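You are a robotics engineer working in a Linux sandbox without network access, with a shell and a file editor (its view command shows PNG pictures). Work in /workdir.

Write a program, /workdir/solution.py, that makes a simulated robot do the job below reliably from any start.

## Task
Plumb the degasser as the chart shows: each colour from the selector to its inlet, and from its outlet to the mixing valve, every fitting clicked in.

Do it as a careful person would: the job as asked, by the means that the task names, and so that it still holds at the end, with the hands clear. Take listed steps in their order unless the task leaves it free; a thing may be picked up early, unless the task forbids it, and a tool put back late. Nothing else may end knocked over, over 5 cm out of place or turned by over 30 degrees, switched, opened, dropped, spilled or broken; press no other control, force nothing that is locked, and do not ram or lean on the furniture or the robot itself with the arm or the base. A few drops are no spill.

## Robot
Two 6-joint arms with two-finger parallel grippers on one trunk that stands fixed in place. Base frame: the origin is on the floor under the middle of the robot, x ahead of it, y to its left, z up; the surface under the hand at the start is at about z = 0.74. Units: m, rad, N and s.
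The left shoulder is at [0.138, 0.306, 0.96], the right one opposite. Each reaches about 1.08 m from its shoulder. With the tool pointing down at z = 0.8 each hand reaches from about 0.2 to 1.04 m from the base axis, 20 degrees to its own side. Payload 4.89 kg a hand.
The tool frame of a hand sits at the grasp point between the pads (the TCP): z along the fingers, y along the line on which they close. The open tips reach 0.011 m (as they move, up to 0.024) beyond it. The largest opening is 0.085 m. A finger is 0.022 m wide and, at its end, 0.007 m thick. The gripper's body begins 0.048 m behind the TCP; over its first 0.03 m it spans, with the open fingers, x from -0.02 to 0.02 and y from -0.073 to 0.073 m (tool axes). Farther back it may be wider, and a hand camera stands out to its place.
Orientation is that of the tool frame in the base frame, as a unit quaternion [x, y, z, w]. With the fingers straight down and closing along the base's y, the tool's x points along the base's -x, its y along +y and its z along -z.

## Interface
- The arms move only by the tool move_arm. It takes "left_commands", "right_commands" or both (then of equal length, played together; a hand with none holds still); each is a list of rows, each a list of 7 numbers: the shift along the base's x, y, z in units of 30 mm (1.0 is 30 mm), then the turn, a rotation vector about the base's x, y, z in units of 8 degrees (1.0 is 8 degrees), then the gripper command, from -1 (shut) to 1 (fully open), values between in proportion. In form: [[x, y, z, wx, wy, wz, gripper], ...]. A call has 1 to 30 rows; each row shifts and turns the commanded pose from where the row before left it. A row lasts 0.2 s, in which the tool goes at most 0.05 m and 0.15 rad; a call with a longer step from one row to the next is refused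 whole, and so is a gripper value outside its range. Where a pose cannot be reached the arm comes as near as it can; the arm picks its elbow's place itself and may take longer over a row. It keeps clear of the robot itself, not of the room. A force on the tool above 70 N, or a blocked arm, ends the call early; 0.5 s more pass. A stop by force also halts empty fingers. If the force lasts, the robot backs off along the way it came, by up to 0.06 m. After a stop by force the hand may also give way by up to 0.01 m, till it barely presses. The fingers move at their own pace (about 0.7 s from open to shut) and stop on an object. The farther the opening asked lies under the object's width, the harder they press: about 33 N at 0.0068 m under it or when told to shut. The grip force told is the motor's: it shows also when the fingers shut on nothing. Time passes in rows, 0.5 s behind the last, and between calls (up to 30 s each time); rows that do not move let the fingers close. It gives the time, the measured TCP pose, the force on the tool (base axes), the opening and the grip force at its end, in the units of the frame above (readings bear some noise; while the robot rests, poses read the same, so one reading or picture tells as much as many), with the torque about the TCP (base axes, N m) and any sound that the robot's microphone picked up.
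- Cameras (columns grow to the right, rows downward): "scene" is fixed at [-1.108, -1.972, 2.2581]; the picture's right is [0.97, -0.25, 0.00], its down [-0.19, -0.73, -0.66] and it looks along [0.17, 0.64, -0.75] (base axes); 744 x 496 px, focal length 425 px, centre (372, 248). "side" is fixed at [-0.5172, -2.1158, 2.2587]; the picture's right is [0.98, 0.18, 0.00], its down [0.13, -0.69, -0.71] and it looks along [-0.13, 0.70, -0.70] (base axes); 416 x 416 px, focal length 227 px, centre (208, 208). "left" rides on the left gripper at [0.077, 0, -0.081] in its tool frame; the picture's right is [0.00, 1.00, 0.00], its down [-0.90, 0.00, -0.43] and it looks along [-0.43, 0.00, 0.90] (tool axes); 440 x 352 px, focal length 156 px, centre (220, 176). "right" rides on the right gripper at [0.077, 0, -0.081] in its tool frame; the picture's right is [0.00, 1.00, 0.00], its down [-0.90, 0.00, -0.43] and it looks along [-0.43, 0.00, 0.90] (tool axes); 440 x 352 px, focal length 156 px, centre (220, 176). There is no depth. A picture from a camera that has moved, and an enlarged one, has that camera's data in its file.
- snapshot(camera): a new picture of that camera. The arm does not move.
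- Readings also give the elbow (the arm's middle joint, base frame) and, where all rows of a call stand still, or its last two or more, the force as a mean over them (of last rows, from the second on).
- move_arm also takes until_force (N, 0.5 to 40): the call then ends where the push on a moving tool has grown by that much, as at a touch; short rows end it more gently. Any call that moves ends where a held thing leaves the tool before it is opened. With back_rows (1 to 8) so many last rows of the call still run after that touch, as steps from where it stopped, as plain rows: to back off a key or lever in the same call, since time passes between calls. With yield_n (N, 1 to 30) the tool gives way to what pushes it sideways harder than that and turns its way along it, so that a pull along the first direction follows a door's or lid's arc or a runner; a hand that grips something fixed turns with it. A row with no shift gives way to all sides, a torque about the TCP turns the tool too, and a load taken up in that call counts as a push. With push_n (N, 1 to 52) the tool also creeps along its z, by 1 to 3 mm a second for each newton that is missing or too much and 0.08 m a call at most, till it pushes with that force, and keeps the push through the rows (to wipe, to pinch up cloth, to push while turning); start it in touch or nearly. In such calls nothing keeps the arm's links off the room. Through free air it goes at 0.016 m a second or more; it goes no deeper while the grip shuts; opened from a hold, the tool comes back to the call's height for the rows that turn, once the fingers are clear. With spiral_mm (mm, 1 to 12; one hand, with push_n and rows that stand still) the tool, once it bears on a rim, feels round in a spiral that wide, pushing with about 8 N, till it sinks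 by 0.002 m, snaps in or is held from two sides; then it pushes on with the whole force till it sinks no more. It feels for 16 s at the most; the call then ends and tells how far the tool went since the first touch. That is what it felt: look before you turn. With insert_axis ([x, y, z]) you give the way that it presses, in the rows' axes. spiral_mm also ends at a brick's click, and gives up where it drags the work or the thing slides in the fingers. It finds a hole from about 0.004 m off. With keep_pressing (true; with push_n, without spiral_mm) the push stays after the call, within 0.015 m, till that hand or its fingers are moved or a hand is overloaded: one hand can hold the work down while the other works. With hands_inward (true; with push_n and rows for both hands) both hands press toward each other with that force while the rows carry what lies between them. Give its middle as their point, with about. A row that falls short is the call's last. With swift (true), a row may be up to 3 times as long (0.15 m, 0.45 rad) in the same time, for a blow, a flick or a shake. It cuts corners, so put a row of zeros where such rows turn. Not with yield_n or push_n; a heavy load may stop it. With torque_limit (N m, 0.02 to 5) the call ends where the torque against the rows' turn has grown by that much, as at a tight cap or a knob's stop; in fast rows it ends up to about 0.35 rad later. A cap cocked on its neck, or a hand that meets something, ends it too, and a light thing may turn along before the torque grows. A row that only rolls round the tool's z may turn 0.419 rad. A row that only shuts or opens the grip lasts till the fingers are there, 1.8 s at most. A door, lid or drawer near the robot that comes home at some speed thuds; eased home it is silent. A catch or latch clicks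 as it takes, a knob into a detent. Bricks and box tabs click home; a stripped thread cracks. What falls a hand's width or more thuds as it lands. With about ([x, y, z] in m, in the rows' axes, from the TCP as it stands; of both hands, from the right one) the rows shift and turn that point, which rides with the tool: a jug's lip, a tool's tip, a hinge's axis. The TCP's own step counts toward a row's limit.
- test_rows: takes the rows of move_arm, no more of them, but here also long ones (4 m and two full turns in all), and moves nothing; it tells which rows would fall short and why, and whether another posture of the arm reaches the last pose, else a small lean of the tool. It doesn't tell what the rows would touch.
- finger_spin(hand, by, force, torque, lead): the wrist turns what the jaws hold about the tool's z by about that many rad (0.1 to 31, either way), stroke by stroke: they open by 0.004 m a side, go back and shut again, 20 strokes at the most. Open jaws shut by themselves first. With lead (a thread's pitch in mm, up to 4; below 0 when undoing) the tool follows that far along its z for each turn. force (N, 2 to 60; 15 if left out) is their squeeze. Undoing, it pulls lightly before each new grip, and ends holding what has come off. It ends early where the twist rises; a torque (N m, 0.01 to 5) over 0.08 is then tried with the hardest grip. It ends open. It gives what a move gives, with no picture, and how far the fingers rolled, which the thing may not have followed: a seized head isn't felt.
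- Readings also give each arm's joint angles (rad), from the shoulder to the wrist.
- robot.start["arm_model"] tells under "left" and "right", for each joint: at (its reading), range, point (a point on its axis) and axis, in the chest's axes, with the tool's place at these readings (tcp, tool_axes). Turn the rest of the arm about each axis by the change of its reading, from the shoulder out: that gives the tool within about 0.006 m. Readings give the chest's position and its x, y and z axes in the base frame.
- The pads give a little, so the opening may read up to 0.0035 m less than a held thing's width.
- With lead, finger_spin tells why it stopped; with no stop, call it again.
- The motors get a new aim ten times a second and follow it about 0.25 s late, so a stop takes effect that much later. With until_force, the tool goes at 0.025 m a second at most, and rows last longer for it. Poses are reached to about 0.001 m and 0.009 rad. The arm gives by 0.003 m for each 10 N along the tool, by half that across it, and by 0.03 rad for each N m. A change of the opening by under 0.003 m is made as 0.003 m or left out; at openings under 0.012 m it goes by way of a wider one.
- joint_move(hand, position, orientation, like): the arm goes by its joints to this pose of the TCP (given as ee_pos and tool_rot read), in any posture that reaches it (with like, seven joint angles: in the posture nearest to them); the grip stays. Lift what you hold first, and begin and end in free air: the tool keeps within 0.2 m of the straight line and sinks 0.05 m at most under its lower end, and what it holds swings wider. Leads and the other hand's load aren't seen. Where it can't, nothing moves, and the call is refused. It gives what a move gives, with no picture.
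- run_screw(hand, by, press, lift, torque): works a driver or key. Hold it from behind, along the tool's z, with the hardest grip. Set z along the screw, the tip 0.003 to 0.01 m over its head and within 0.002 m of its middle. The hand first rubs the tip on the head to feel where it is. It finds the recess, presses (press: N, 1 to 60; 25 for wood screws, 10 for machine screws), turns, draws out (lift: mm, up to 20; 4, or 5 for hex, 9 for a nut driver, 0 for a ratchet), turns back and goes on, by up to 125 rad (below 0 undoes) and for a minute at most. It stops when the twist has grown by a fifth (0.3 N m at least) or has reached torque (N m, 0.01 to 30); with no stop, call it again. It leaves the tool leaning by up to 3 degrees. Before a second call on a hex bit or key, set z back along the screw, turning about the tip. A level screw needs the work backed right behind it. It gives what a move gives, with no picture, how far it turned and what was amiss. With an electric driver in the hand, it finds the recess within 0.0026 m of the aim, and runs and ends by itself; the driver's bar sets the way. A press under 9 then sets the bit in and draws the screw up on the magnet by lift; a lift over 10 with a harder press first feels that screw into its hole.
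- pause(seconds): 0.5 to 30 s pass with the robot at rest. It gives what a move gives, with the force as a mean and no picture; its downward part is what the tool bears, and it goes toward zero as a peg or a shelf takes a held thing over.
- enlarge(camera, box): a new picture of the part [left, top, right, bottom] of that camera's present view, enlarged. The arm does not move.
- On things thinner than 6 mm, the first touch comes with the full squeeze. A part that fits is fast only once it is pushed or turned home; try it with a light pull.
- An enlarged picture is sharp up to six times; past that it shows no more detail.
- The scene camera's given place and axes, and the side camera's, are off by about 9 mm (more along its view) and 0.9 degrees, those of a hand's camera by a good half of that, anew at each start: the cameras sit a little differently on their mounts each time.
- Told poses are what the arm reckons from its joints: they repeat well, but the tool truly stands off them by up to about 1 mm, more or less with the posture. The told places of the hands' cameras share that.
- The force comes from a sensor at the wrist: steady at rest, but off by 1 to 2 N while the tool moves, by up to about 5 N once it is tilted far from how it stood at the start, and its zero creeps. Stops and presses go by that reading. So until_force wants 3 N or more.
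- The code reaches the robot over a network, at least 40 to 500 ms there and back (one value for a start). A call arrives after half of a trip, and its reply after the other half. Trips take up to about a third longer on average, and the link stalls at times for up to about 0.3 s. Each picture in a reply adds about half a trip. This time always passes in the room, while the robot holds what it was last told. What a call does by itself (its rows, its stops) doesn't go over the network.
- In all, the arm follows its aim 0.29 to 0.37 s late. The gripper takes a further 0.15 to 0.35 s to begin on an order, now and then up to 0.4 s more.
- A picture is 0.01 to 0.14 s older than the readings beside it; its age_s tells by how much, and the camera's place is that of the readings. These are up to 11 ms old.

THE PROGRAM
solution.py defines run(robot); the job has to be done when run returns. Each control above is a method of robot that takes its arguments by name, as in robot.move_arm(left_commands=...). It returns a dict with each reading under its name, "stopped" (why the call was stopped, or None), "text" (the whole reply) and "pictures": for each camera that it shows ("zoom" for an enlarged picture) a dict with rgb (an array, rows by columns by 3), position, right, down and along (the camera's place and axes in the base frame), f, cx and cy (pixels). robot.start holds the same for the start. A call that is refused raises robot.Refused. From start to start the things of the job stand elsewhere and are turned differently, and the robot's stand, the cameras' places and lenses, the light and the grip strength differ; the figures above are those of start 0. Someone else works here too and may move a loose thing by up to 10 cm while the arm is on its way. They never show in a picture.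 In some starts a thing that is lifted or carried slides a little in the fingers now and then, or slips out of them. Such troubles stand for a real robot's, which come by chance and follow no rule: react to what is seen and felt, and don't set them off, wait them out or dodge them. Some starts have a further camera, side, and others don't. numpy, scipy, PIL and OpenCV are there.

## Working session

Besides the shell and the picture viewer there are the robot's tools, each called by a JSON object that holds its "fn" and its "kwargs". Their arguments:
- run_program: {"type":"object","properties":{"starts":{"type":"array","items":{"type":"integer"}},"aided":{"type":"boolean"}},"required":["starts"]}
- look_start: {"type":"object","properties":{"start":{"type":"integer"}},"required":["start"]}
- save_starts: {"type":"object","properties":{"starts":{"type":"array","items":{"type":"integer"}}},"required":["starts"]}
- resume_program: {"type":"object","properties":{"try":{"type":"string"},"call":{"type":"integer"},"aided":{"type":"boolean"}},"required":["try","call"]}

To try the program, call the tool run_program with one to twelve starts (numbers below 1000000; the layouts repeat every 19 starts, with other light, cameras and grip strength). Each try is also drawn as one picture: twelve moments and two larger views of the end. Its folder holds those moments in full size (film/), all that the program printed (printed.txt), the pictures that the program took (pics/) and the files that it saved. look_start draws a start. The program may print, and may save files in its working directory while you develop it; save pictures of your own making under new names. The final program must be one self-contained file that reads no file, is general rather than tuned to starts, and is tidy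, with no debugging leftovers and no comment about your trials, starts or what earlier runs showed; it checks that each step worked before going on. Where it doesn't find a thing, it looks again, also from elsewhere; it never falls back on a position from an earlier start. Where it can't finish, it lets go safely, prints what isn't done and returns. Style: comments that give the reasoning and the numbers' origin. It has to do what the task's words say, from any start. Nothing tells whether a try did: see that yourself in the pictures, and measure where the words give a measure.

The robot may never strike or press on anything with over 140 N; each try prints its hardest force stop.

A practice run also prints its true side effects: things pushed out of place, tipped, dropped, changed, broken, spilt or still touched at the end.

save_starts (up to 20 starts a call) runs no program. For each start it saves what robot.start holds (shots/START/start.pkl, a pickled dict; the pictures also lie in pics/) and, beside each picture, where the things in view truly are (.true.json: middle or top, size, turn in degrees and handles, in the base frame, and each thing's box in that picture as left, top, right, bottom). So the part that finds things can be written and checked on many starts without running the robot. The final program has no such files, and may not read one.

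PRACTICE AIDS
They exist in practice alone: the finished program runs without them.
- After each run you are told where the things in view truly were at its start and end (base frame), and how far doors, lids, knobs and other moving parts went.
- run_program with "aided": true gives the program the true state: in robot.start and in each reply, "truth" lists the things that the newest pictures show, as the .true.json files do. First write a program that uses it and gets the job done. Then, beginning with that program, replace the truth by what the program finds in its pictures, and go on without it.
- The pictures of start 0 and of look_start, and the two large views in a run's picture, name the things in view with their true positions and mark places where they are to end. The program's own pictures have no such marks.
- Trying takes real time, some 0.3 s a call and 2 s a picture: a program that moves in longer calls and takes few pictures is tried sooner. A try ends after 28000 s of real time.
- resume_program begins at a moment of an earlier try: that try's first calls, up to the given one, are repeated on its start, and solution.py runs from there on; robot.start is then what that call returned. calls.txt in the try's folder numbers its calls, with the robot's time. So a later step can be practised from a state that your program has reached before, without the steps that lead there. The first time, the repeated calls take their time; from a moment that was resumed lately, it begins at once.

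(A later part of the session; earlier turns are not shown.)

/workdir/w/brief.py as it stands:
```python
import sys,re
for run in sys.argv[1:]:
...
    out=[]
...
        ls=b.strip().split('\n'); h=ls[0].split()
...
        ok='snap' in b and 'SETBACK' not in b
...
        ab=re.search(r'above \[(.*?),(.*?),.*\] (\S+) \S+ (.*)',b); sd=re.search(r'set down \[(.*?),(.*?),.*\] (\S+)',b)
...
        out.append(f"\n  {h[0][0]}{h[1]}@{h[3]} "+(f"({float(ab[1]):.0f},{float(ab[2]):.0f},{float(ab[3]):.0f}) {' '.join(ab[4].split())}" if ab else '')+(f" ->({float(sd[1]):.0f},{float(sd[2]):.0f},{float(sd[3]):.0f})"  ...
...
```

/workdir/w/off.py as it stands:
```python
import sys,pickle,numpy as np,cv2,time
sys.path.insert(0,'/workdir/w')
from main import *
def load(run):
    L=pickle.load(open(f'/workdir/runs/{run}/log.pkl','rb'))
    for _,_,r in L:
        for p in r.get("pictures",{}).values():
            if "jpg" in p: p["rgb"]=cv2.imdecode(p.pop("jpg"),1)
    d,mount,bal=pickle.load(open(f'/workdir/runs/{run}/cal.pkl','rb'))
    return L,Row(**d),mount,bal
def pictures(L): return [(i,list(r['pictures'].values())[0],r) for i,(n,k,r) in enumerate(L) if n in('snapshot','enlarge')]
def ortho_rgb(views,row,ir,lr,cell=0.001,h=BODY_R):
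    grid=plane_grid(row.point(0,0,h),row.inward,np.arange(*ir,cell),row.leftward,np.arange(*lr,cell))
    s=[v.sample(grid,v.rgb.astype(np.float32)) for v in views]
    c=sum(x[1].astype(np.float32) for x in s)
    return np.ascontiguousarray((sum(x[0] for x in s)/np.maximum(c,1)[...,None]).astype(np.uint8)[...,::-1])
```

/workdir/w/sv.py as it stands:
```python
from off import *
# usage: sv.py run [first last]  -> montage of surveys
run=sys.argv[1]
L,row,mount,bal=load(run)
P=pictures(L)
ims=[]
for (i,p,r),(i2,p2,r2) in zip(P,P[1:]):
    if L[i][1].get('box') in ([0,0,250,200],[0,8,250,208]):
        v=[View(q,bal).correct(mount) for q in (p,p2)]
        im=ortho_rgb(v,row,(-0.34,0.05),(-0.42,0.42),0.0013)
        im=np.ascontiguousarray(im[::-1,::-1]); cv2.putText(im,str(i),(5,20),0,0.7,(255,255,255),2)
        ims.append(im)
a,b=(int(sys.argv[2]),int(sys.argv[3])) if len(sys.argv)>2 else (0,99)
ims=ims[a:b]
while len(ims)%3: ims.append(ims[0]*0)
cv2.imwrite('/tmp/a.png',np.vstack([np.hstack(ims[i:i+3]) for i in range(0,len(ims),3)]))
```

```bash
        along, across = turned(self.clutter(fitting), fitting.yaw - self.row.yaw).T
        return np.count_nonzero((-0.028 < along) & (along < 0.011) & (np.abs(across) < 0.019)) > 10

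    def filled(self, k):
        """Whether a band of port k's colour, 5 mm wide at least, stands before it; None if out of view."""
        grid = plane_grid(self.row.port(k), self.row.inward, np.arange(-0.026, -0.001, 0.002),
                          self.row.leftward, np.arange(-0.005, 0.0051, 0.001))
        for view in self.views:
            maps, seen = view.sample(grid)
            if seen.all():
                return bool(np.mean(np.count_nonzero(maps[..., PORT_COLOUR[k]] > 0.45, axis=1) >= 5) > 0.6)
        return None

    def follow(self, fitting):
        """Beam search along the tube behind a fitting. Each stride yields paths, headings and costs, best first.

        A path pays for leaving the colour (half as much under another tube), for bending and for
        changing its bend, so at a crossing it runs straight on as a stiff tube does.
        """
        own = self.maps[..., fitting.colour]
        ridge = cv2.GaussianBlur(own - cv2.morphologyEx(own, cv2.MORPH_OPEN, np.ones((25, 25), np.uint8)), (0, 0), 1)
        other = np.delete(self.maps, fitting.colour, axis=2).max(axis=2)
        miss = 1 - np.maximum(np.minimum(ridge / 0.55, 1), 0.5 * np.minimum(other / 0.55, 1))
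        bends = np.radians([-24, -16, -10, -6, -3, 0, 3, 6, 10, 16, 24])  # the sharpest has a 12 mm radius
        aside, askew = np.mgrid[-3:4:1.5, -0.3:0.31:0.1].reshape(2, -1)  # the fitting's pose is not exact
        yaw = fitting.yaw - self.row.yaw
        angle = yaw + np.pi + askew
        paths = (self.cell(fitting.tail) + aside[:, None] * heading(yaw + np.pi / 2)[:2])[:, None]
        bend, cost = np.zeros(len(angle)), np.zeros(len(angle))
        while True:
            parent = np.repeat(np.arange(len(angle)), len(bends))
            new_bend = np.tile(bends, len(angle))
            angle = angle[parent] + new_bend
            cell = paths[parent, -1] + self.STRIDE / self.CELL * np.c_[np.cos(angle), np.sin(angle)]
            cost = (cost[parent] + ndimage.map_coordinates(miss, cell.T, order=1, cval=0.7)
                    + 2 * new_bend ** 2 + 8 * (new_bend - bend[parent]) ** 2)
            # Of paths that have come to the same place and heading only the cheapest goes on.
            order = np.argsort(cost)[:12000]
            state = np.round(np.c_[cell[order] / 1.5, angle[order] / 0.08]).astype(np.int64) @ [1 << 32, 1 << 16, 1]
            keep = order[np.sort(np.unique(state, return_index=True)[1])[:3000]]
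            paths = np.concatenate([paths[parent[keep]], cell[keep, None]], axis=1)
            angle, bend, cost = angle[keep], new_bend[keep], cost[keep]
            yield paths, angle, cost

    def course(self, fitting, length):
        """Points along the first `length` of the tube behind a fitting."""
        paths, _, _ = next(islice(self.follow(fitting), int(length / self.STRIDE), None))
        return np.array([self.point(cell) for cell in paths[0]])

    def trace(self, first, ends):
        """For each end, the cost of the best tube of the right length that runs to it from `first`."""
        best = np.full(len(ends), np.inf)
        lengths = np.arange(self.STRIDE, 1.25 * TUBE_LENGTH, self.STRIDE)
        for length, (paths, angle, cost) in zip(lengths, self.follow(first)):
            for n, end in enumerate(ends):
                gap = np.linalg.norm(paths[:, -1] - self.cell(end.tail), axis=1)
                kink = wrapped(angle + self.row.yaw - end.yaw)
                total = cost * TUBE_LENGTH / length + (gap / 4) ** 2 + (kink / 0.4) ** 2
                best[n] = min(best[n], total.min() + ((length - TUBE_LENGTH) / 0.015) ** 2)
        return best

    def hidden_end(self, ends):
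        """Where a fitting that does not show should be: at the end of the tube that leads to no other."""
        guesses = []
        for end in ends:
            course = self.course(end, TUBE_LENGTH)
            direction = course[-3] - course[-9]
            yaw = np.arctan2(direction[1], direction[0])
            guesses.append(Fitting(end.colour, course[-3] + FITTING_HALF * heading(yaw), yaw))
        return max(guesses, key=lambda guess: min(np.linalg.norm(guess.centre - end.centre) for end in ends))


# ---------------------------------------------------------------- what goes where

@dataclass
class Step:
    """A loose fitting, the port it belongs in, and the other end of its tube."""
    fitting: Fitting
    port: int
    partner: Fitting


def pair_up(plan, ends, before):
    """Splits the four ends of one colour into two tubes.

    If they still lie much as the tubes `before` did, that settles it. Otherwise the tubes are traced,
    helped by the way a tube is laid out: as a U with parallel ends side by side, 54 mm apart. Each cue
    is capped so that a failure of one cannot outvote the others.
    """
    def moved(pair):
        return min((sum(min(np.linalg.norm(f.centre - g.centre), 0.04) for f, g in zip(pair, order))
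                    for tube in before for order in (tube, tube[::-1])), default=0.08)

    def out_of_line(f, g):
        offset = g.centre - f.centre
        errors = ((np.linalg.norm(offset) - 0.054) / 0.005, offset @ f.axis / 0.008, wrapped(f.yaw - g.yaw) / 0.1)
        return min(np.sum(np.square(errors)), 20)

    options = [option for option in (((0, 1), (2, 3)), ((0, 2), (1, 3)), ((0, 3), (1, 2)))
               if all(ends[i].port is None or ends[j].port is None for i, j in option)]
    tubes = [[[ends[i], ends[j]] for i, j in option] for option in options]
    shifts = np.array([sum(map(moved, pairs)) for pairs in tubes])
    if shifts.min() < 0.05 and np.sort(shifts)[1] > shifts.min() + 0.03:
        return tubes[shifts.argmin()]
    traced = np.array([plan.trace(end, ends) for end in ends])
    costs = [sum(min(traced[i, j], traced[j, i], 80) + out_of_line(ends[i], ends[j]) for i, j in option)
             for option in options]
    return tubes[np.argmin(costs + shifts / 0.002)]


def on_wrong_side(step, leftward, partner_leftward, margin=0.0):
    """Whether the step's fitting, if it were this far left, would be across the other end of its tube."""
    return np.sign(OTHER_PORT[step.port] - step.port) * (leftward - partner_leftward) < margin


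def shadow(port, other_end, place):
    """Whether a plugged tube would keep the fingers from a fitting lying at `place`.

    It runs straight out for 5 cm, then sags to the bench 20 cm out, veering toward its other end.
    Close to the face the gripper's width needs more room than the fingers alone.
    """
    side = PORT_SIDEWAYS[port]
    knee, foot = np.array([-0.05, side]), np.array([-0.20, side + np.clip(0.4 * (other_end - side), -0.12, 0.12)])
    return (place[0] > -0.075 and abs(place[1] - side) < 0.042) or segment_distance(place, knee, foot) < 0.023


def covered_by(row, step, place):
    """Whether `place` would be under the step's tube once its fitting is plugged."""
    if step.partner.port is None:
        return shadow(step.port, row.local(step.partner.centre)[1], place)
    return any(shadow(port, PORT_SIDEWAYS[OTHER_PORT[port]], place) for port in (step.port, step.partner.port))


def in_the_way(row, step, steps):
    """The other steps whose fittings this one would bury, or drag against the boxes."""
    found = []
    for other in steps:
        place = row.local(other.fitting.centre)[:2]
        # Farther from the port than the tube's slack allows, the partner is pulled along.
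        dragged = other.fitting is step.partner and abs(place[1] - PORT_SIDEWAYS[step.port]) > 0.28
        if other is not step and (place[0] > -0.095 if dragged else covered_by(row, step, place)):
            found.append(other)
    return found


def free_spot(plan, step, near, steps, blocked=None):
    """A place and yaw to lay the step's fitting down, 10 to 25 cm from the boxes and not far from `near`.

    Costs are in units of a 5 cm detour. The spot should be bare, within the reach of arm and tube,
    and not under a tube that is plugged earlier, least of all under that of the step `blocked`.
    """
    row, fitting = plan.row, step.fitting
    old, here, partner = (row.local(point)[:2] for point in (fitting.centre, near, step.partner.centre))
    yaw = np.clip(wrapped(fitting.yaw - row.yaw), -0.45, 0.45)
    rotation = tool_rotation(row.yaw + yaw, np.radians(LOW_GRIP[0]))
    clutter = plan.clutter(fitting) + old
    clutter = clutter[np.abs(clutter - here).max(axis=1) < 0.25]
    ahead = clutter[np.linalg.norm(clutter - here, axis=1) > 0.02]
    earlier = [other for other in steps if other is blocked
               or (USUAL_ORDER.index(other.port) < USUAL_ORDER.index(step.port) and other.fitting is not step.partner)]

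    def cost(spot):
        along, across = turned(clutter - spot, yaw).T
        cells = (np.count_nonzero((-0.036 < along) & (along < 0.026) & (np.abs(across) < 0.025))
                 + 2 * np.count_nonzero((-0.03 < along) & (along < 0.02) & (np.abs(across) < 0.02))
                 + np.count_nonzero(segment_distance(ahead, here, spot) < 0.01))
        return (np.linalg.norm(spot - here) / 0.05 + abs(spot[1] - PORT_SIDEWAYS[step.port]) / 0.12 + cells / 120
                + sum((5 if other is blocked else 1.2) * covered_by(row, other, spot) for other in earlier)
                + 3 * (np.linalg.norm(spot - old) < 0.025)
                + 10 * (spare_reach(row.point(*spot, 0.03), rotation) < 0.025)
                + 5 * (np.linalg.norm(spot - partner) > 0.33)
                + 2 * on_wrong_side(step, spot[1], partner[1], 0.02))

    spots = product(np.arange(-0.25, -0.104, 0.0145), np.clip(here[1] + np.arange(-0.12, 0.121, 0.006), -0.38, 0.345))
    return row.point(*min(map(np.array, spots), key=cost), BODY_R), row.yaw + yaw


# ---------------------------------------------------------------- grasps

def spare_reach(position, rotation):
    """How far the wrist stays inside the left arm's range; negative outside.

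    By the arm model, the arm cannot fold closer than 0.275 to its first axis; upper arm and forearm
    span 0.817, taken as 0.805, and the wrist's own links add 0.11.
    """
    wrist = position + rotation.apply([0, 0, -0.28]) - SHOULDER
    radius = np.linalg.norm(wrist[:2])
    return min(radius - 0.275, 0.805 - np.hypot(radius - 0.11, wrist[2] - 0.038))


def within_reach(position, rotation):
    """This pose, moved toward the middle of the arm's range as far as is needed."""
    outward = (position - SHOULDER) * [1, 1, 0]
    radius = np.linalg.norm(outward)
    return position + 1.1 * min(spare_reach(position, rotation), 0) * np.sign(radius - 0.55) * outward / radius, rotation


def gripper_hull(opening):
    """Corners of fingers, linkage, gripper body and camera in the tool frame."""
    half = opening / 2
    levels = ((0.011, half + 0.007, 0.024), (0.0135, half + 0.028, -0.022), (0.0195, half + 0.015, -0.02),
              (0.02, 0.06, -0.04), (0.02, 0.07, -0.055), (0.02, 0.07, -0.07), (0.038, 0.06, -0.085), (0.038, 0.04, -0.11))
    signs = list(product((-1, 1), repeat=2))
    return np.array([(sx * x, sy * y, z) for x, y, z in levels for sx, sy in signs]
                    + [CAMERA + (sx * 0.022, sy * 0.045, 0.015) for sx, sy in signs])


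def has_room(row, position, rotation, opening):
    """Whether a pose is in reach with 4 mm to spare from the boxes and, for the 0.155 wrist, the wall."""
    inward, _, height = row.local(position + rotation.apply(gripper_hull(opening))).T
    wrist_leftward = row.local(position + rotation.apply([0, 0, -0.28]))[1]
    return min(np.maximum(-inward, height - BOX_HEIGHT).min(), WALL - 0.155 - wrist_leftward,
               spare_reach(position, rotation)) > 0.004


@dataclass
class Grasp:
    """A tool pose together with the fitting that it holds, or that it drags by the tube."""
    held: Fitting
    position: np.ndarray
    rotation: Rotation
    opening: float
    tool_yaw: float

    def pose(self, centre, yaw):
        """The tool pose that puts the fitting there, level."""
        turn = Rotation.from_euler("ZYZ", [yaw, self.held.pitch, -self.held.yaw])
        return centre + turn.apply(self.position - self.held.centre), turn * self.rotation

    def carried(self, position, rotation):
        """The fitting's centre and axis when the tool is in this pose."""
        turn = rotation * self.rotation.inv()
        return position + turn.apply(self.held.centre - self.position), turn.apply(self.held.axis)

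    def withdrawn(self, height):
        """The pose drawn back along the fingers until it is this much higher."""
        along = self.rotation.apply([0, 0, 1])
        return self.position + height * along / along[2], self.rotation


def make_grasp(row, fitting, point, yaw, grip, opening):
    """Fingers astride the line through `point` along `yaw`. The hand never turns its back on the boxes."""
    lean, rear, height = grip
    tool_yaw = row.yaw + wrapped(yaw - row.yaw + np.pi * (abs(wrapped(yaw - row.yaw)) > np.radians(100)))
    rotation = tool_rotation(tool_yaw, np.radians(lean))
    corner = row.point(*row.local(point)[:2], height) - rear * heading(tool_yaw)
    return Grasp(fitting, corner - rotation.apply(FINGERTIP * [1, 0, 1]), rotation, opening, tool_yaw)


def body_grasp(row, fitting, grip):
    """A raised nose adds to the lean, so that the hand has its usual lean once the fitting is level."""
    lean, rear, height = grip
    grip = lean + max(np.degrees(fitting.pitch), 0), rear, height
    return make_grasp(row, fitting, fitting.centre, fitting.yaw, grip, GRIP_OPENING)


def port_grasp(row, port):
    """The grasp on a fitting that is in its port but has not clicked."""
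    seat = row.seat(port)
    return body_grasp(row, replace(seat, centre=seat.centre - LATCH_TRAVEL * row.inward), PORT_GRIP)


def tube_grasp(plan, fitting, wanted):
    """An upright pinch on a bare stretch of the tube, about `wanted` behind the fitting's tail."""
    row, course = plan.row, plan.course(fitting, 0.17)
    points = row.local(course)[:, :2]
    clutter = plan.clutter(fitting) + row.local(fitting.centre)[:2]
    clutter = clutter[np.min([segment_distance(clutter, *ends) for ends in zip(points, points[1:])], axis=0) > 0.004]
    pinch = (0, FINGERTIP[0], -0.001)  # the tips have to brush the bench to catch a 3 mm tube
    choices = []
    for n in range(4, len(course) - 4):
        direction = course[n - 2] - course[n + 2]
        grasp = make_grasp(row, fitting, course[n], np.arctan2(direction[1], direction[0]), pinch, 0.016)
        along, across = turned(clutter - points[n], grasp.tool_yaw - row.yaw).T
        cells = np.count_nonzero((np.abs(along) < 0.015) & (np.abs(across) < 0.018))
        under_the_ports = points[n, 0] > -0.07
        if has_room(row, grasp.position, grasp.rotation, grasp.opening):
            choices.append((cells / 25 + abs(n * plan.STRIDE - wanted) / 0.04 + 3 * under_the_ports, grasp))
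    if not choices:
        raise Setback("the tube is out of reach")
    return min(choices, key=lambda choice: choice[0])[1]


def way_in(plan, grasp):
    """The sideways offset at which the shut fingers find a gap between the tubes that hang over a fitting."""
    row = plan.row
    clutter = plan.clutter(grasp.held)
    clutter = np.vstack([clutter, 0.85 * clutter])  # from above, a tube 35 mm up shows that much farther out
    tips = turned(grasp.position + grasp.rotation.apply([0, 0, FINGERTIP[2]]) - grasp.held.centre, row.yaw)

    def shift(offset):
        return offset[0] * row.inward + offset[1] * row.leftward

    def cost(offset):
        along, across = turned(clutter - tips - offset, grasp.tool_yaw - row.yaw).T
        cells = np.count_nonzero((-0.024 < along) & (along < 0.013) & (np.abs(across) < 0.011))
        blocked = not has_room(row, grasp.position + shift(offset), grasp.rotation, 0)
        return cells / 20 + np.linalg.norm(offset) / 0.015 + 20 * blocked

    return shift(min(np.mgrid[-0.036:0.0201:0.004, -0.036:0.0361:0.004].reshape(2, -1).T, key=cost))


# ---------------------------------------------------------------- the arm

class Arm:
    """One arm with its gripper, force sensor and camera."""

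    def __init__(self, robot, side):
        self.robot, self.side = robot, side
        self.reading = robot.start
        self.opening = FULL_OPENING  # sent with every move
        self.unloaded, self.heard, self.trouble = np.zeros(3), "", None
        self.balance, self.mount, self.whole_frame = None, np.zeros(6), None

    def read(self, name):
        return np.array(self.reading[f"{self.side}_{name}"], float)

    @property
    def position(self):
        return self.read("ee_pos")

    @property
    def rotation(self):
        return Rotation.from_quat(self.read("tool_rot"))

    @property
    def load(self):
        """The force on the tool since `tare`. It needs a move that ended with two rows at rest."""
        return self.read("mean force") - self.unloaded

    def rows(self, poses, stride):
        """Command rows through these poses: units of 30 mm and 8 degrees, each turn under the 0.15 rad limit."""
        rows, position, rotation = [], self.position, self.rotation
        gripper = 2 * self.opening / FULL_OPENING - 1
        for next_position, next_rotation in poses:
            shift, turn = next_position - position, (next_rotation * rotation.inv()).as_rotvec()
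            count = int(np.ceil(max(np.linalg.norm(shift) / stride, np.linalg.norm(turn) / 0.14, 1)))
            rows += [np.r_[shift / count / 0.03, np.degrees(turn) / count / 8, gripper].tolist()] * count
            position, rotation = next_position, next_rotation
        return rows

    def try_move(self, *poses, stride=0.04, rest=0, **options):
        """Goes through the poses, then stands for `rest` rows. False if it was stopped or fell short."""
        rows = self.rows(poses + poses[-1:] * rest, stride)
        for first in range(0, len(rows), 30):
            self.reading = self.robot.move_arm(**{f"{self.side}_commands": rows[first:first + 30]}, **options)
            self.heard += str(self.reading.get("heard") or "")
            self.trouble = self.reading["stopped"] or ("out of reach" if "out of reach" in self.reading["text"] else None)
            if self.trouble:
                return False
        return True

    def move(self, *poses, **options):
        if not self.try_move(*poses, **options):
            raise Setback(self.trouble)

    def shift(self, by, **options):
        return self.try_move((self.position + by, self.rotation), **options)

    def settle(self, position):
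        """A long move ends about 1 mm off; short ones bring that under 0.5 mm."""
        for _ in range(4):
            error = position - self.position
            if np.linalg.norm(error) < 0.0005:
                break
            self.shift(0.8 * np.clip(error, -0.004, 0.004), rest=1)

    def grip(self, opening):
        self.opening = opening
        self.shift(np.zeros(3), rest=2)

    def tare(self):
        """Takes the present force as zero, since the sensor creeps, and begins to listen anew."""
        self.shift(np.zeros(3), rest=2)
        self.unloaded, self.heard = self.read("mean force"), ""

    def snapshot(self):
        picture = self.robot.snapshot(camera=self.side)["pictures"][self.side]
        self.whole_frame = picture, self.position, self.rotation
        return picture

    def look(self, box):
        picture = self.robot.enlarge(camera=self.side, box=[int(round(v)) for v in box])["pictures"]["zoom"]
        return View(picture, self.balance).correct(self.mount)

    def look_at(self, point, size):
        """An enlarged view about `size` wide round a point, six times at most, as that is still sharp."""
        # The camera rides on the tool, so the last whole frame tells where a point shows now.
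        picture, position, rotation = self.whole_frame
        view = View(picture, self.balance).correct(self.mount)
        as_then = position + (rotation * self.rotation.inv()).apply(point - self.position)
        frame = np.array(view.rgb.shape[1::-1])
        half = frame / 2 * np.clip(view.pixels_per_metre(as_then) * size / frame[0], 1 / 6, 1)
        corner = np.clip(view.project(as_then) - half, 0, frame - 2 * half)
        return self.look((*corner, *(corner + 2 * half)))


def find_ports(arm):
    """Finds the row of ports and calibrates the arm's camera on it, from new places until that succeeds."""
    # Six views (aim to the left, yaw, tilt, slope of the line of sight, distance): the wide range of
    # turns is what tells an error of the mount from an error of the row's place.
    poses = ((0.17, 25, 25, 45, 0.24), (0, 35, 25, 45, 0.22), (0, 0, 5, 55, 0.22),
             (0, 0, 50, 35, 0.20), (0, -35, 25, 45, 0.22), (-0.17, -10, 25, 45, 0.24))
    for x, y in ((0.33, 0.13), (0.42, 0.05), (0.30, 0.25), (0.45, -0.10)):
        arm.try_move(camera_pose(np.array([x, y, 1.08]), 0.0, np.radians(20)))
        picture = arm.snapshot()
        arm.balance = bench_colour(picture)
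        row = None if arm.balance is None else find_row(View(picture, arm.balance))
        if row is None:
            continue
        mount, views = np.zeros(6), []
        for sideways, yaw, tilt, slope, distance in poses:
            yaw = row.yaw + np.radians(yaw)
            eye = row.point(0, sideways, PORT_RISE) - distance * heading(yaw, -np.radians(slope))
            arm.try_move(camera_pose(eye, yaw, np.radians(tilt)))
            views.append(arm.look((110, 50, 330, 226)))
            row, mount, _, _ = adjust(views, row, mount, 0.014)  # under half the ports' spacing
        row, mount, counts, error = adjust(views, row, mount, 0.003)
        if counts.min() >= 3 and error < 0.3:
            arm.mount = mount
            return row
    raise Unfinished("the ports were not found")


# ---------------------------------------------------------------- handling a fitting

class Hand:
    """Looks at, picks up, lays down and plugs in one fitting at a time."""

    def __init__(self, arm, row):
        self.arm, self.row = arm, row
        self.grasp = None

    def look_down(self, point, size, back=0.0):
        """A view of a point from 0.24 above the bench, where the fingers still clear the boxes."""
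        arm, row = self.arm, self.row
        inward, leftward, _ = row.local(point)
        eye = row.point(inward - back, min(leftward, WALL - 0.175), 0.24)
        arm.opening = GRIP_OPENING
        arm.move(within_reach(*camera_pose(eye, row.yaw, 0.0)), rest=1)
        return arm.look_at(point, size)

    def plan_round(self, view, fitting, reach):
        inward, leftward, _ = self.row.local(fitting.centre)
        inward_range = min(inward, 0) - reach, min(inward + reach, -0.003)
        return Plan([view], self.row, inward_range, (leftward - reach, leftward + reach))

    def find_again(self, view, fitting, seated):
        """The plan round a fitting, and the fitting as this view shows it, or None if it is not there."""
        plan = self.plan_round(view, fitting, 0.075)
        near = (f for f in plan.fittings(fitting.colour, seated) if np.linalg.norm(f.centre - fitting.centre) < 0.012)
        return plan, next(near, None)

    def close_up(self, fitting, seated):
        """Looks from straight above, where an unknown height does not shift the fitting's place."""
        plan, found = self.find_again(self.look_down(fitting.centre, 0.16), fitting, seated)
        return plan, found and fit_outline(plan.views, found, np.array([0.005, 0.005, 0.0005, 0.2, 0.02]))

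    def take_body(self, plan, fitting, grip, seated):
        arm, row = self.arm, self.row
        self.approach(body_grasp(row, fitting, grip))
        # This second view shows that the fitting is still there and, with the first, its height and pitch.
        slanted = arm.look_at(fitting.centre, 0.11)
        if self.find_again(slanted, fitting, seated)[1] is None:
            raise Setback("the fitting is no longer where it was")
        fitting = fit_outline([*plan.views, slanted], fitting, np.array([0.005, 0.005, 0.002, 0.2, 0.1]))
        inward, leftward, height = row.local(fitting.centre)
        if abs(fitting.pitch) < np.radians(2.5) and height < BODY_R + 0.0015:  # flat, within the fit's error
            fitting = replace(fitting, centre=row.point(inward, leftward, BODY_R), pitch=0.0)
        grasp = body_grasp(row, fitting, grip)
        self.close_on(grasp, way_in(plan, grasp) if plan.crowded(fitting) else np.zeros(3))
        if not self.holds_body():
            raise Setback("the fingers shut on nothing")

    def take_tube(self, fitting, wanted):
        """For a fitting that the fingers cannot get at: pinches its tube, to drag it into the open."""
        grasp = tube_grasp(self.plan_round(self.arm.look_at(fitting.centre, 0.40), fitting, 0.2), fitting, wanted)
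        self.approach(grasp)
        self.close_on(grasp, np.zeros(3))

    def approach(self, grasp):
        """Comes in above the boxes, then down along the fingers to just over the plugged tubes."""
        self.arm.move(within_reach(*grasp.withdrawn(0.125)), grasp.withdrawn(0.06), rest=1)

    def close_on(self, grasp, aside):
        """Feels down to the grasp and shuts. With `aside`, shut fingers go down there and part the tubes."""
        arm = self.arm
        low, rotation = grasp.withdrawn(0.012)
        if np.linalg.norm(aside) > 0.003:
            arm.opening = 0.0
            arm.move((grasp.withdrawn(0.06)[0] + aside, rotation), stride=0.01, rest=2)
            arm.move((low + aside, rotation), (low, rotation), stride=0.005, until_force=5)
            arm.grip(grasp.opening)
        else:
            arm.opening = grasp.opening
            arm.move((low, rotation), stride=0.005, until_force=5, rest=1)
        arm.settle(low)
        arm.shift(grasp.position - arm.position, stride=0.003, until_force=4, rest=1)
        if (arm.position - grasp.position)[2] > 2 * TUBE_R + 0.0004:
            raise Setback("something lies under a finger")
        arm.grip(0)
        # The closing fingers centre the fitting between them.
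        sideways = arm.rotation.apply([0, 1, 0])
        centre = grasp.held.centre + sideways * ((arm.position - grasp.position) @ sideways)
        self.grasp = replace(grasp, held=replace(grasp.held, centre=centre), position=arm.position)

    def holds_body(self):
        return self.arm.read("grip_width") > 0.009  # more than two tubes side by side

    def check_grip(self):
        """Only the body may be between the fingers: a tube caught with it would be carried to the port."""
        arm, colour = self.arm, self.grasp.held.colour
        centre, axis = self.grasp.carried(arm.position, arm.rotation)
        grid = plane_grid(centre, axis, np.arange(-0.020, 0.012, 0.00025),
                          np.cross(UP, axis), np.arange(-0.0065, 0.0066, 0.0005))
        maps, _ = arm.look_at(centre, 0.06).sample(grid)
        own, other = np.mean(maps[..., colour] > 0.4), np.mean(np.delete(maps, colour, axis=2).max(axis=2) > 0.5)
        # The pads give 0.2 mm on the body, which with its tail fills 0.8 of the strip.
        if abs(arm.read("grip_width") - 2 * BODY_R + 0.0002) > 0.0008 or own < 0.4 or other > 0.08:
            raise Setback("the fingers hold something else")

    def set_down(self, centre, yaw):
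        """Moves what is held to this place on the bench, and returns the fitting as it should now lie.

        It is lifted by 8 mm only, so that it slides out from under the tubes instead of raising them.
        """
        arm, grasp, row = self.arm, self.grasp, self.row
        tool_yaw = grasp.tool_yaw - row.yaw
        yaw = grasp.held.yaw + np.clip(tool_yaw + wrapped(yaw - grasp.held.yaw), -1.9, 1.9) - tool_yaw
        position, rotation = grasp.pose(centre, yaw)
        lifted = arm.position + max(position[2] + 0.008 - arm.position[2], 0) * UP
        over = position + (lifted[2] - position[2]) * UP
        # 5 N stops the drag before a taut tube pulls a fitting out of its latch, which takes 7 N.
        arm.try_move((lifted, arm.rotation), (over, rotation), stride=0.005, until_force=5)
        arm.shift((position[2] + 0.001 - arm.position[2]) * UP, stride=0.005, until_force=4, rest=1)
        self.let_go(0.034)  # wider than the body's diagonal, as the tube may twist it between the fingers
        return replace(grasp.held, centre=centre, yaw=yaw)

    def let_go(self, opening=GRIP_OPENING):
        """Opens, and draws back along the fingers to above the boxes."""
        arm = self.arm
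        self.grasp = None
        arm.grip(max(opening, arm.read("grip_width") + 0.005 * (arm.opening == 0)))
        rise = BOX_HEIGHT + 0.06 - self.row.local(arm.position)[2]
        if rise > 0:
            along = arm.rotation.apply([0, 0, 1])
            arm.shift(0.4 * rise * along / along[2], stride=0.01)
            arm.shift(0.6 * rise * along / along[2])

    def back_out(self):
        """Draws a held fitting out of a port and clear of its neighbours. Returns where it then is."""
        arm, row = self.arm, self.row
        inward, _, height = row.local(self.grasp.carried(arm.position, arm.rotation)[0])
        if height > 0.03 and inward > -0.03:
            arm.shift(-(0.03 + inward) * row.inward, stride=0.002, until_force=12)
            arm.shift((PORT_RISE + 0.024 - height) * UP - 0.02 * row.inward, stride=0.01)
        return self.grasp.carried(arm.position, arm.rotation)[0]

    def insert(self, port):
        """Carries the held fitting to its port and clicks it in."""
        arm, row, grasp = self.arm, self.row, self.grasp
        over = 0.024  # carried this far above the ports, the fingertips pass over the plugged tubes

        def pose(short, rise=0.0):
            return grasp.pose(row.seat(port).centre - short * row.inward + rise * UP, row.yaw)

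        self.check_grip()
        inward, leftward, _ = row.local(grasp.held.centre)
        lifted = grasp.pose(row.point(min(inward, -0.06), leftward, PORT_RISE + over), grasp.held.yaw)
        arm.move(lifted, pose(0.06, over), pose(0.032, over), pose(0.028), pose(0.015), stride=0.005, until_force=5, rest=1)
        # The port's funnel catches a nose from 2 mm off. If the fitting has slid in the fingers and
        # the nose meets the face, it is tried at places 3 mm apart, first above and below.
        home, rotation = pose(0)
        for left, up in ((0, 0), (0, 0.003), (0, -0.003), (0.003, 0.0015), (-0.003, 0.0015), (0, 0.006)):
            ready = home - 0.013 * row.inward + left * row.leftward + up * UP  # the 10 mm nose is just clear
            arm.move((ready, rotation), stride=0.004, rest=1)
            arm.settle(ready)
            arm.tare()
            short = self.press(home)
            if "snap" in arm.heard:
                return self.let_go()
            if short < 0.007:
                return self.press_again(port)
            arm.shift((short - 0.015) * row.inward, stride=0.002)
        raise Setback("the nose did not find the port")

    def press(self, home):
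        """Pushes in short steps until the latch snaps or the force is too high, then eases off.

        Each step gives way to the sideways force, so the funnel can centre the nose. The latch takes
        up to 19 N; with the nose hardly in, 11 N already means that it stands on the face. Returns how
        far the tool is short of `home`.
        """
        arm, inward = self.arm, self.row.inward

        def nudge(by):
            relief = np.clip((arm.load - (arm.load @ inward) * inward) / SIDE_STIFFNESS, -0.001, 0.001)
            arm.move((arm.position + by * inward + relief, arm.rotation), stride=0.001, rest=2)
            return (home - arm.position) @ inward, -arm.load @ inward

        short, push = nudge(0.005)
        for _ in range(20):
            if "snap" in arm.heard or short < -0.004 or push > (11 if short > 0.0075 else 27):
                break
            short, push = nudge(0.002)
        for _ in range(3):
            if abs(push) > 2:
                short, push = nudge(-push / AXIAL_STIFFNESS)
        return short

    def press_again(self, port):
        """Clicks in a fitting that is already in its port.

        One that has tilted in the fingers jams short of the latch. Let go, it is set level by the
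        port, and can be pushed home with a new grip.
        """
        arm, grasp = self.arm, port_grasp(self.row, port)
        for _ in range(3):
            self.grasp = None
            arm.grip(GRIP_OPENING)
            arm.move((grasp.position, grasp.rotation), stride=0.005, until_force=5, rest=1)
            arm.settle(grasp.position)
            arm.tare()
            arm.grip(0)
            if not self.holds_body():
                raise Setback("the fitting has come out of the port")
            self.grasp = grasp
            self.press(grasp.position + LATCH_TRAVEL * self.row.inward)
            if "snap" in arm.heard or self.withstands_pull():
                return self.let_go()
        raise Setback("the fitting jams in the port")

    def withstands_pull(self):
        """A latched fitting takes a pull of 3 N, a loose one slides. Each step adds about 2 N."""
        arm, inward = self.arm, self.row.inward
        for _ in range(6):
            arm.shift(-0.0005 * inward, rest=2)
            pull = arm.load @ inward
            if pull > 3:
                arm.shift(pull / AXIAL_STIFFNESS * inward, rest=2)
                return "pop" not in arm.heard
        return False


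# ---------------------------------------------------------------- the job

class Job:
    """Decides what to do next, and keeps track of the tubes and of the ports that are done."""

    def __init__(self, arm, row):
        self.arm, self.row, self.hand = arm, row, Hand(arm, row)
        self.seated = set()
        self.tubes = {}  # for each line, its left and right end as last seen or laid down
        # For each port: rounds spent on it, failed grips in a row, grips taken, and pushes after an inspection.
        self.rounds, self.misses, self.grips, self.repushes = Counter(), Counter(), Counter(), Counter()

    def survey(self, sideways, back):
        """The whole bench from above, in two enlarged halves. A port that looks otherwise than noted is inspected."""
        arm, row = self.arm, self.row
        arm.opening = GRIP_OPENING
        arm.try_move(camera_pose(row.point(-back, sideways, 0.42), row.yaw, 0.0))
        plan = Plan([arm.look((0, 0, 250, 200)), arm.look((190, 0, 440, 200))], row, (-0.40, -0.003), (-0.50, 0.50))
        self.inspect([k for k in PORTS if plan.filled(k) not in (None, k in self.seated)])
        return plan

    def inspect(self, ports):
        """Looks closely at these ports, three to a picture, and pushes home what stands out.

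        True if all of them were found filled and flush. A fitting that has been pushed twice and
        held a pull each time counts as flush, as a tube across its tail can make it look longer.
        """
        row, hand, depths = self.row, self.hand, {}
        for middle in {k // 3 * 3 + 1 for k in ports}:
            view = hand.look_down(row.seat(middle).centre, 0.13, back=0.04)
            depths.update({k: body_depth(view, row, k) for k in ports if abs(k - middle) <= 1})
        proud = [k for k in ports if depths[k] > 2 * BODY_HALF + LATCH_TRAVEL / 2 and self.repushes[k] < 2]
        self.seated = (self.seated - set(ports)) | {k for k in ports if depths[k] > 0}
        for port in proud:
            self.rounds[port] += 1
            hand.approach(port_grasp(row, port))
            hand.press_again(port)
            self.repushes[port] += 1
        return not proud and self.seated.issuperset(ports)

    def open_steps(self, plan, guess):
        """A step for each loose end. A colour waits while one of its ends is missing, unless that is to be guessed."""
        row, steps = self.row, []
        for colour in range(3):
            lines = [line for line in LINES if PORT_COLOUR[line[0]] == colour and not self.seated.issuperset(line)]
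            if not lines:
                continue
            ends = [row.seat(k) for line in lines for k in line if k in self.seated]
            ends += plan.fittings(colour, self.seated)[:2 * len(lines) - len(ends)]
            while guess and 0 < len(ends) < 2 * len(lines):
                ends.append(plan.hidden_end(ends))
            if len(ends) < 2 * len(lines):
                continue
            before = [self.tubes[line] for line in lines if line in self.tubes]
            tubes = pair_up(plan, ends, before) if len(lines) == 2 else [ends]
            # The tube on the left takes the line on the left, unless a plugged end says otherwise.
            tubes.sort(key=lambda tube: -sum(end.centre @ row.leftward for end in tube))
            if any(end.port not in (None, *line) for tube, line in zip(tubes, lines) for end in tube):
                tubes.reverse()
            for tube, line in zip(tubes, lines):
                # An end keeps its port when it is laid across the other one; swapping would tie a loop.
                known = self.tubes.get(line)
                leftward = known[0].centre - known[1].centre if known else row.leftward
                tube.sort(key=lambda end: -end.centre @ leftward)
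                if any(end.port not in (None, k) for end, k in zip(tube, line)):
                    tube.reverse()
                self.tubes[line] = tube
                steps += [Step(tube[n], line[n], tube[1 - n]) for n in (0, 1) if tube[n].port is None]
        return steps

    def remember(self, step, fitting):
        for tube in self.tubes.values():
            tube[:] = [fitting if end is step.fitting else end for end in tube]

    def difficulty(self, plan, step, steps):
        """In units of one fitting that has to be laid aside. A step that keeps failing gives way to others."""
        partner_leftward = self.row.local(step.partner.centre)[1]
        crosses = step.partner.port is None and on_wrong_side(step, PORT_SIDEWAYS[step.port], partner_leftward)
        return (0.05 * USUAL_ORDER.index(step.port) + 3 * (step.port in USUAL_ORDER[8:]) + 4 * crosses
                + len(in_the_way(self.row, step, steps)) + 0.8 * plan.crowded(step.fitting) + 0.3 * self.rounds[step.port])

    def choose_grip(self, plan, fitting, port, for_port):
        """The first grip that has room, or None. Only a fitting that lies well goes straight to its port."""
        row = self.row
        inward, leftward, _ = row.local(fitting.centre)
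        grips = SHIFTING_GRIPS
        if inward > -0.07 and any(abs(PORT_SIDEWAYS[k] - leftward) < 0.04 for k in self.seated):
            grips = SHIFTING_GRIPS[::-1]  # a steep lean keeps the gripper off the plugged fitting above
        elif for_port and abs(wrapped(fitting.yaw - row.yaw)) < np.radians(95):
            # A crowded fitting is first moved into the open; if it is crowded again it is gripped high.
            grips = (LOW_GRIP,) * (not plan.crowded(fitting)) + (HIGH_GRIP,) * (self.grips[port] % 2) + grips
        for grip in grips:
            grasp = body_grasp(row, fitting, grip)
            if has_room(row, grasp.position, grasp.rotation, grasp.opening):
                return grip
        return None

    def pick_up(self, step, for_port):
        """Grips the step's fitting, or its tube if there is no room or the last grip failed. Returns the grip or None."""
        hand, port = self.hand, step.port
        by_tube = self.misses[port] % 2
        self.misses[port] += 1
        plan, fitting = hand.close_up(step.fitting, self.seated)
        if fitting is None and not by_tube:
            raise Setback("the fitting is not where it was seen")
        grip = None if by_tube else self.choose_grip(plan, fitting, port, for_port)
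        if grip is None:
            hand.take_tube(fitting or step.fitting, 0.025 + 0.02 * (self.rounds[port] % 3))  # a new spot each round
        else:
            hand.take_body(plan, fitting, grip, self.seated)
        self.misses[port] = 0
        self.grips[port] += for_port
        return grip

    def work_on(self, plan, step, steps, blocked=None):
        """Plugs the step's fitting in, or lays it where it is easier to take or out of the way of `blocked`."""
        hand = self.hand
        try:
            grip = self.pick_up(step, blocked is None)
            if grip in (LOW_GRIP, HIGH_GRIP):
                hand.insert(step.port)
                self.seated.add(step.port)
                self.remember(step, self.row.seat(step.port))
            else:
                held = hand.grasp.held
                spot, yaw = free_spot(plan, step, held.centre, steps, blocked)
                self.remember(step, hand.set_down(spot, held.yaw if grip is None else yaw))
        except Setback as setback:
            print(f"{PORT_NAMES[step.port]}: {setback}")
            if hand.grasp is not None and hand.holds_body():
                self.remember(step, hand.set_down(*free_spot(plan, step, hand.back_out(), steps)))
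            else:
                hand.let_go()

    def advance(self, plan, steps):
        """Does the easiest step, or first clears its way. After four rounds of clearing it goes ahead anyhow."""
        step = min(steps, key=lambda s: self.difficulty(plan, s, steps))
        self.rounds[step.port] += 1
        obstacles = in_the_way(self.row, step, steps)
        if obstacles and self.rounds[step.port] <= 4:
            self.work_on(plan, obstacles[0], steps, step)
        else:
            self.work_on(plan, step, steps)

    def plumb(self):
        """Goes round until all ports pass inspection. Without a step to do, it looks from other places."""
        in_vain = 0
        while sum(self.rounds.values()) < MOST_ROUNDS:
            if in_vain == 2 * len(VIEWPOINTS):
                raise Unfinished("a fitting cannot be found")
            try:
                plan = self.survey(*VIEWPOINTS[in_vain % len(VIEWPOINTS)])
                if len(self.seated) == len(PORTS) and self.inspect(PORTS):
                    return
            except Setback as setback:
                print(f"inspection: {setback}")
                self.hand.let_go()
                in_vain += 1
                continue
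            steps = self.open_steps(plan, guess=in_vain >= len(VIEWPOINTS))
            in_vain = 0 if steps else in_vain + 1
            if steps:
                self.advance(plan, steps)
        raise Unfinished("too many rounds went by")

    def stand_back(self):
        """Lays down whatever is still held and takes the hand well away from the tubes."""
        hand, row = self.hand, self.row
        if hand.grasp is not None:
            inward, leftward, _ = row.local(hand.back_out())
            hand.set_down(row.point(min(inward, -0.1), leftward, BODY_R), row.yaw)
        hand.let_go()
        self.arm.try_move(camera_pose(row.point(-0.19, 0.0, 0.42), row.yaw, 0.0))


def run(robot):
    arm, job = Arm(robot, "left"), None
    try:
        # Out to the right and above the bench, the idle arm is clear of the other and of its camera's view.
        Arm(robot, "right").move((np.array([0.36, -0.70, 1.12]), tool_rotation()))
        job = Job(arm, find_ports(arm))
        job.plumb()
        print("All twelve fittings are clicked in.")
    except (Setback, Unfinished, robot.Refused) as reason:
        left_open = [name for k, name in enumerate(PORT_NAMES) if job is None or k not in job.seated]
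        print(f"Stopped: {reason}. Not done: {', '.join(left_open) or 'the last inspection'}.")
    if job is not None:
        job.stand_back()
EOF
cat > dbg.py <<'EOF'


# ======== development only
import pickle, time
class Tap:
    def __init__(s, robot):
        global TAP
        TAP = s
        s.r = robot; s.start = robot.start; s.Refused = robot.Refused; s.log = [('start', {}, {k: v for k, v in robot.start.items() if k != 'pictures'})]; s.t0 = time.time()
    def __getattr__(s, name):
        def call(**kw):
            r = getattr(s.r, name)(**kw)
            s.log.append((name, kw, r))
            if r.get('heard'): note('snap' if 'snap' in str(r['heard']) else 'HEARD ' + str(r['heard']), len(s.log) - 1)
            if r.get('stopped') and 'until_force' not in kw: note('STOPPED', r['stopped'], len(s.log) - 1)
            return r
        return call
    def save(s):
        for _, _, r in s.log:
            for p in r.get('pictures', {}).values():
                p['jpg'] = cv2.imencode('.png', p.pop('rgb'))[1]
        pickle.dump(s.log, open('log.pkl', 'wb')); note('real', round(time.time() - s.t0), 'cpu', round(time.process_time()))
_print = print
def note(*a):
    with open('notes.txt', 'a') as f: _print(*a, file=f)
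def print(s):
    if ':' in s and not s.startswith('Stopped'): note('SETBACK', s.split(': ', 1)[1])
    else: _print(s)
def mm(v, n=1): return np.round(np.array(v) * 1000, n).tolist()
def deg(a): return round(float(np.degrees(a)), 1)
def keep_calibration(row, arm): pickle.dump((row.__dict__, arm.mount, arm.balance), open('cal.pkl', 'wb'))
def wrap(owner, name, before=None, after=None):
    f = getattr(owner, name) if owner else globals()[name]
    def g(*a, **k):
        if before: before(*a, **k)
        r = f(*a, **k)
        if after: after(r, *a, **k)
        return r
    setattr(owner, name, g) if owner else globals().__setitem__(name, g)
wrap(None, 'find_ports', after=lambda row, arm: keep_calibration(row, arm))
wrap(Job, 'work_on', lambda j, plan, step, steps, blocked=None: note('==', 'port' if blocked is None else 'aside', step.port, 'call', len(TAP.log), 'seated', sorted(j.seated), '' if blocked is None else blocked.port))
wrap(Job, 'open_steps', after=lambda r, j, plan, guess: (r or note('NO STEPS', sorted(j.seated)), guess and note('NOTE guess')))
wrap(Job, 'inspect', lambda j, ports: 0 < len(ports) < 12 and note('NOTE inspect', ports))
wrap(None, 'body_depth', after=lambda r, v, row, k: note('depth', k, mm(r)))
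wrap(Hand, 'take_body', lambda h, plan, f, grip, s: note('above', mm(h.row.local(f.centre)), deg(f.yaw), 0, 'crowded' * bool(plan.crowded(f)), {LOW_GRIP: 'low', HIGH_GRIP: 'HIGH'}.get(grip) or f'lean{grip[0]}'))
wrap(Hand, 'take_tube', lambda h, f, w: note('above', mm(h.row.local(f.centre)), deg(f.yaw), 0, 'TUBE'))
wrap(Hand, 'set_down', lambda h, c, y: note('set down', mm(h.row.local(c), 0), deg(y)))
wrap(Hand, 'press', after=lambda r, h, home: note('pressed', mm(r)))
wrap(Hand, 'press_again', lambda h, port: note('NOTE regrip', port))
wrap(Hand, 'withstands_pull', after=lambda r, h: note('NOTE pull', r))
_run = run
def run(robot):
    robot = Tap(robot)
    try: _run(robot)
    finally: robot.save()
EOF
cat > mk.py <<'EOF'
# usage: mk.py [calrun] [extra.py]  -> dev solution.py, with an inlined calibration for resumed tries
import sys,pickle,numpy as np
s=open('/workdir/w/main.py').read()+open('/workdir/w/dbg.py').read()
if len(sys.argv)>1:
    d,m,b=pickle.load(open(f'/workdir/runs/{sys.argv[1]}/cal.pkl','rb'))
    s+=f"\ndef restore(robot):\n    arm=Arm(robot,'left'); row=Row(np.array({d['origin'].tolist()}),{float(d['yaw'])},np.array({d['shifts'].tolist()})); arm.mount=np.array({m.tolist()}); arm.balance=np.array({b.tolist()}); keep_calibration(row,arm); arm.opening=GRIP_OPENING; arm.snapshot(); return Job(arm,row)\n"
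    s+=open('/workdir/w/'+sys.argv[2]).read()
open('/workdir/solution.py','w').write(s)
EOF
cat > e4.py <<'EOF'
def run(robot):
    robot=Tap(robot); j=restore(robot)
    try:
        j.plumb(); print('all done'); j.stand_back()
    except Unfinished as e: print('UNFINISHED '+str(e))
    finally: robot.save()
EOF
cat > brief.py <<'EOF'
import sys,re
for run in sys.argv[1:]:
    run=run.rstrip('/').split('/')[-1]
    T=open(f'/workdir/runs/{run}/notes.txt').read()
    out=[]
    for b in T.split('== ')[1:]:
        ls=b.strip().split('\n'); h=ls[0].split()
        n=len(re.findall('pressed',b))
        ok='snap' in b and 'SETBACK' not in b
        odd=[re.sub(r'stopped in row \d+ \(left hand\): ','',l)[:50] for l in ls if re.match('SETBACK|HEARD|STOPPED|NO STEPS|NOTE',l)]
        ab=re.search(r'above \[(.*?),(.*?),.*\] (\S+) \S+ (.*)',b); sd=re.search(r'set down \[(.*?),(.*?),.*\] (\S+)',b)
        if not odd and n<=1: out.append(f'{h[1]}+' if ok else f"{'T' if 'TUBE' in b else h[0][0]}{h[1]}"); continue
        out.append(f"\n  {h[0][0]}{h[1]}@{h[3]} "+(f"({float(ab[1]):.0f},{float(ab[2]):.0f},{float(ab[3]):.0f}) {' '.join(ab[4].split())}" if ab else '')+(f" ->({float(sd[1]):.0f},{float(sd[2]):.0f},{float(sd[3]):.0f})" if sd else '')+(f' presses{n}' if n>1 else '')+(' OK' if ok else '')+' '+'; '.join(odd)+' |')
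    d=[float(x) for x in re.findall(r'depth \d+ (\S+)',T)][-12:]
    print('#',run,len(T.split('== '))-1,'rounds, depths',d and (min(d),max(d)),' '.join(out))
EOF
python3 -c "import main" && awk 'length>125{print FILENAME": "FNR": "length}' main.py; wc main.py; python3 -m pyflakes main.py 2>&1 | head
cat > e6.py <<'EOF'
def run(robot):
    # state late in a run: ports are found by inspection; one blue end is hidden from the detector until the tube has been dragged
    robot=Tap(robot); j=restore(robot)
    f=Plan.fittings; hide=[True]
    Plan.fittings=lambda s,c,seated: [] if hide[0] and c==2 else f(s,c,seated)
    wrap(Hand,'set_down',after=lambda *a: hide.__setitem__(0,False))
    try:
        j.plumb(); print('all done'); j.stand_back()
    except Unfinished as e: print('UNFINISHED '+str(e))
    finally: robot.save()
EOF
python3 mk.py 018_start3 e6.py; grep "^==" ../runs/018_start3/notes.txt | tail -3
```

```text
 1290  8489 67373 main.py
python3.13: No module named pyflakes
== aside 2 call 416 seated [0, 1, 3, 4, 5, 6, 8, 9, 10, 11] 7
== port 7 call 431 seated [0, 1, 3, 4, 5, 6, 8, 9, 10, 11] 
== port 2 call 465 seated [0, 1, 3, 4, 5, 6, 7, 8, 9, 10, 11] 
```

{"fn": "resume_program", "kwargs": {"try": "018_start3", "call": 462, "aided": true}}

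```text
start 3: the program ran to its end; ended at 1708 s after 432 calls; force stops 0; side effects: none; picture: runs/020_start3/film.png
truly, at the start (base frame, m): red tube middle [0.418, 0.241, 0.743]; red fitting middle [0.543, 0.249, 0.747], turned 81.0 degrees; red fitting middle [0.535, 0.196, 0.747], turned 81.0 degrees; yellow tube middle [0.387, 0.096, 0.744]; yellow fitting middle [0.495, 0.152, 0.747], turned 99.0 degrees; yellow fitting middle [0.516, 0.099, 0.747], turned 105.0 degrees; blue tube middle [0.416, 0.322, 0.743]; blue fitting middle [0.535, 0.362, 0.747], turned 96.0 degrees; blue fitting middle [0.541, 0.308, 0.747], turned 96.0 degrees; red tube middle [0.416, -0.165, 0.743]; red fitting middle [0.543, -0.168, 0.747], turned 75.0 degrees; red fitting middle [0.528, -0.22, 0.747], turned 75.0 degrees; yellow tube middle [0.419, 0.063, 0.743]; yellow fitting middle [0.542, 0.038, 0.747], turned 65.0 degrees; yellow fitting middle [0.519, -0.011, 0.747], turned 68.0 degrees; blue tube middle [0.378, -0.089, 0.743]
truly, at the end (base frame, m): red tube middle [0.516, 0.204, 0.765]; red fitting middle [0.612, 0.332, 0.788], turned 91.0 degrees; red fitting middle [0.611, 0.165, 0.788], turned 90.0 degrees; yellow tube middle [0.505, 0.183, 0.761]; yellow fitting middle [0.612, 0.296, 0.787], turned 90.0 degrees; yellow fitting middle [0.612, 0.089, 0.788], turned 90.0 degrees; blue tube middle [0.512, 0.153, 0.765]; blue fitting middle [0.612, 0.26, 0.788], turned 90.0 degrees; blue fitting middle [0.611, 0.013, 0.788], turned 90.0 degrees; red tube middle [0.509, -0.003, 0.764]; red fitting middle [0.612, 0.127, 0.788], turned 90.0 degrees; red fitting middle [0.612, -0.12, 0.788], turned 90.0 degrees; yellow tube middle [0.507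, -0.038, 0.763]; yellow fitting middle [0.612, 0.051, 0.788], turned 90.0 degrees; yellow fitting middle [0.611, -0.155, 0.788], turned 88.0 degrees; blue tube middle [0.499, -0.103, 0.761]
all done
```

```bash
cd /workdir/w; python3 brief.py 020_start3; head -40 ../runs/020_start3/notes.txt | tr '\n' ';'; python3 sv.py 020_start3 4 16
```

```text
# 020_start3 15 rounds, depths (21.5, 22.5) 0+ 3+ 
  p10@86 (-98,-86,-7) low presses2 OK NOTE regrip 10 | a9 8+ a4 11+ 9+ p4 4+ a2 p7 a7 2+ 7+
NOTE inspect [1, 5, 6];depth 1 26.5;depth 5 21.5;depth 6 21.5;NOTE regrip 1;snap 22;pressed -1.2;== port 0 call 27 seated [1, 5, 6] ;above [-79.6, 178.9, 7.0] -9.2 0  low;snap 45;pressed 0.1;== port 3 call 54 seated [0, 1, 5, 6] ;above [-80.5, 124.6, 6.9] -4.1 0  low;snap 78;pressed 0.7;== port 10 call 86 seated [0, 1, 3, 5, 6] ;above [-97.8, -85.7, 7.1] -7.1 0  low;pressed 2.3;NOTE regrip 10;snap 120;pressed 0.3;== aside 9 call 129 seated [0, 1, 3, 5, 6, 10] 4;above [-94.4, -289.8, 6.8] -14.5 0  lean8;set down [-105.0, -266.0, 7.0] -15.0;== port 8 call 145 seated [0, 1, 3, 5, 6, 10] ;above [-122.3, -134.9, 6.8] -1.1 0  low;snap 168;pressed -0.2;== aside 4 call 177 seated [0, 1, 3, 5, 6, 8, 10] 11;above [-80.3, -237.6, 6.8] -14.6 0  lean8;set down [-105.0, -153.0, 7.0] -15.0;== port 11 call 192 seated [0, 1, 3, 5, 6, 8, 10] ;above [-134.6, -174.0, 6.8] -25.0 0  low;snap 213;pressed 0.7;== port 9 call 222 seated [0, 1, 3, 5, 6, 8, 10, 11] ;above [-103.8, -265.3, 6.8] -16.7 0  low;snap 241;pressed 0.8;== port 4 call 250 seated [0, 1, 3, 5, 6, 8, 9, 10, 11] ;
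```

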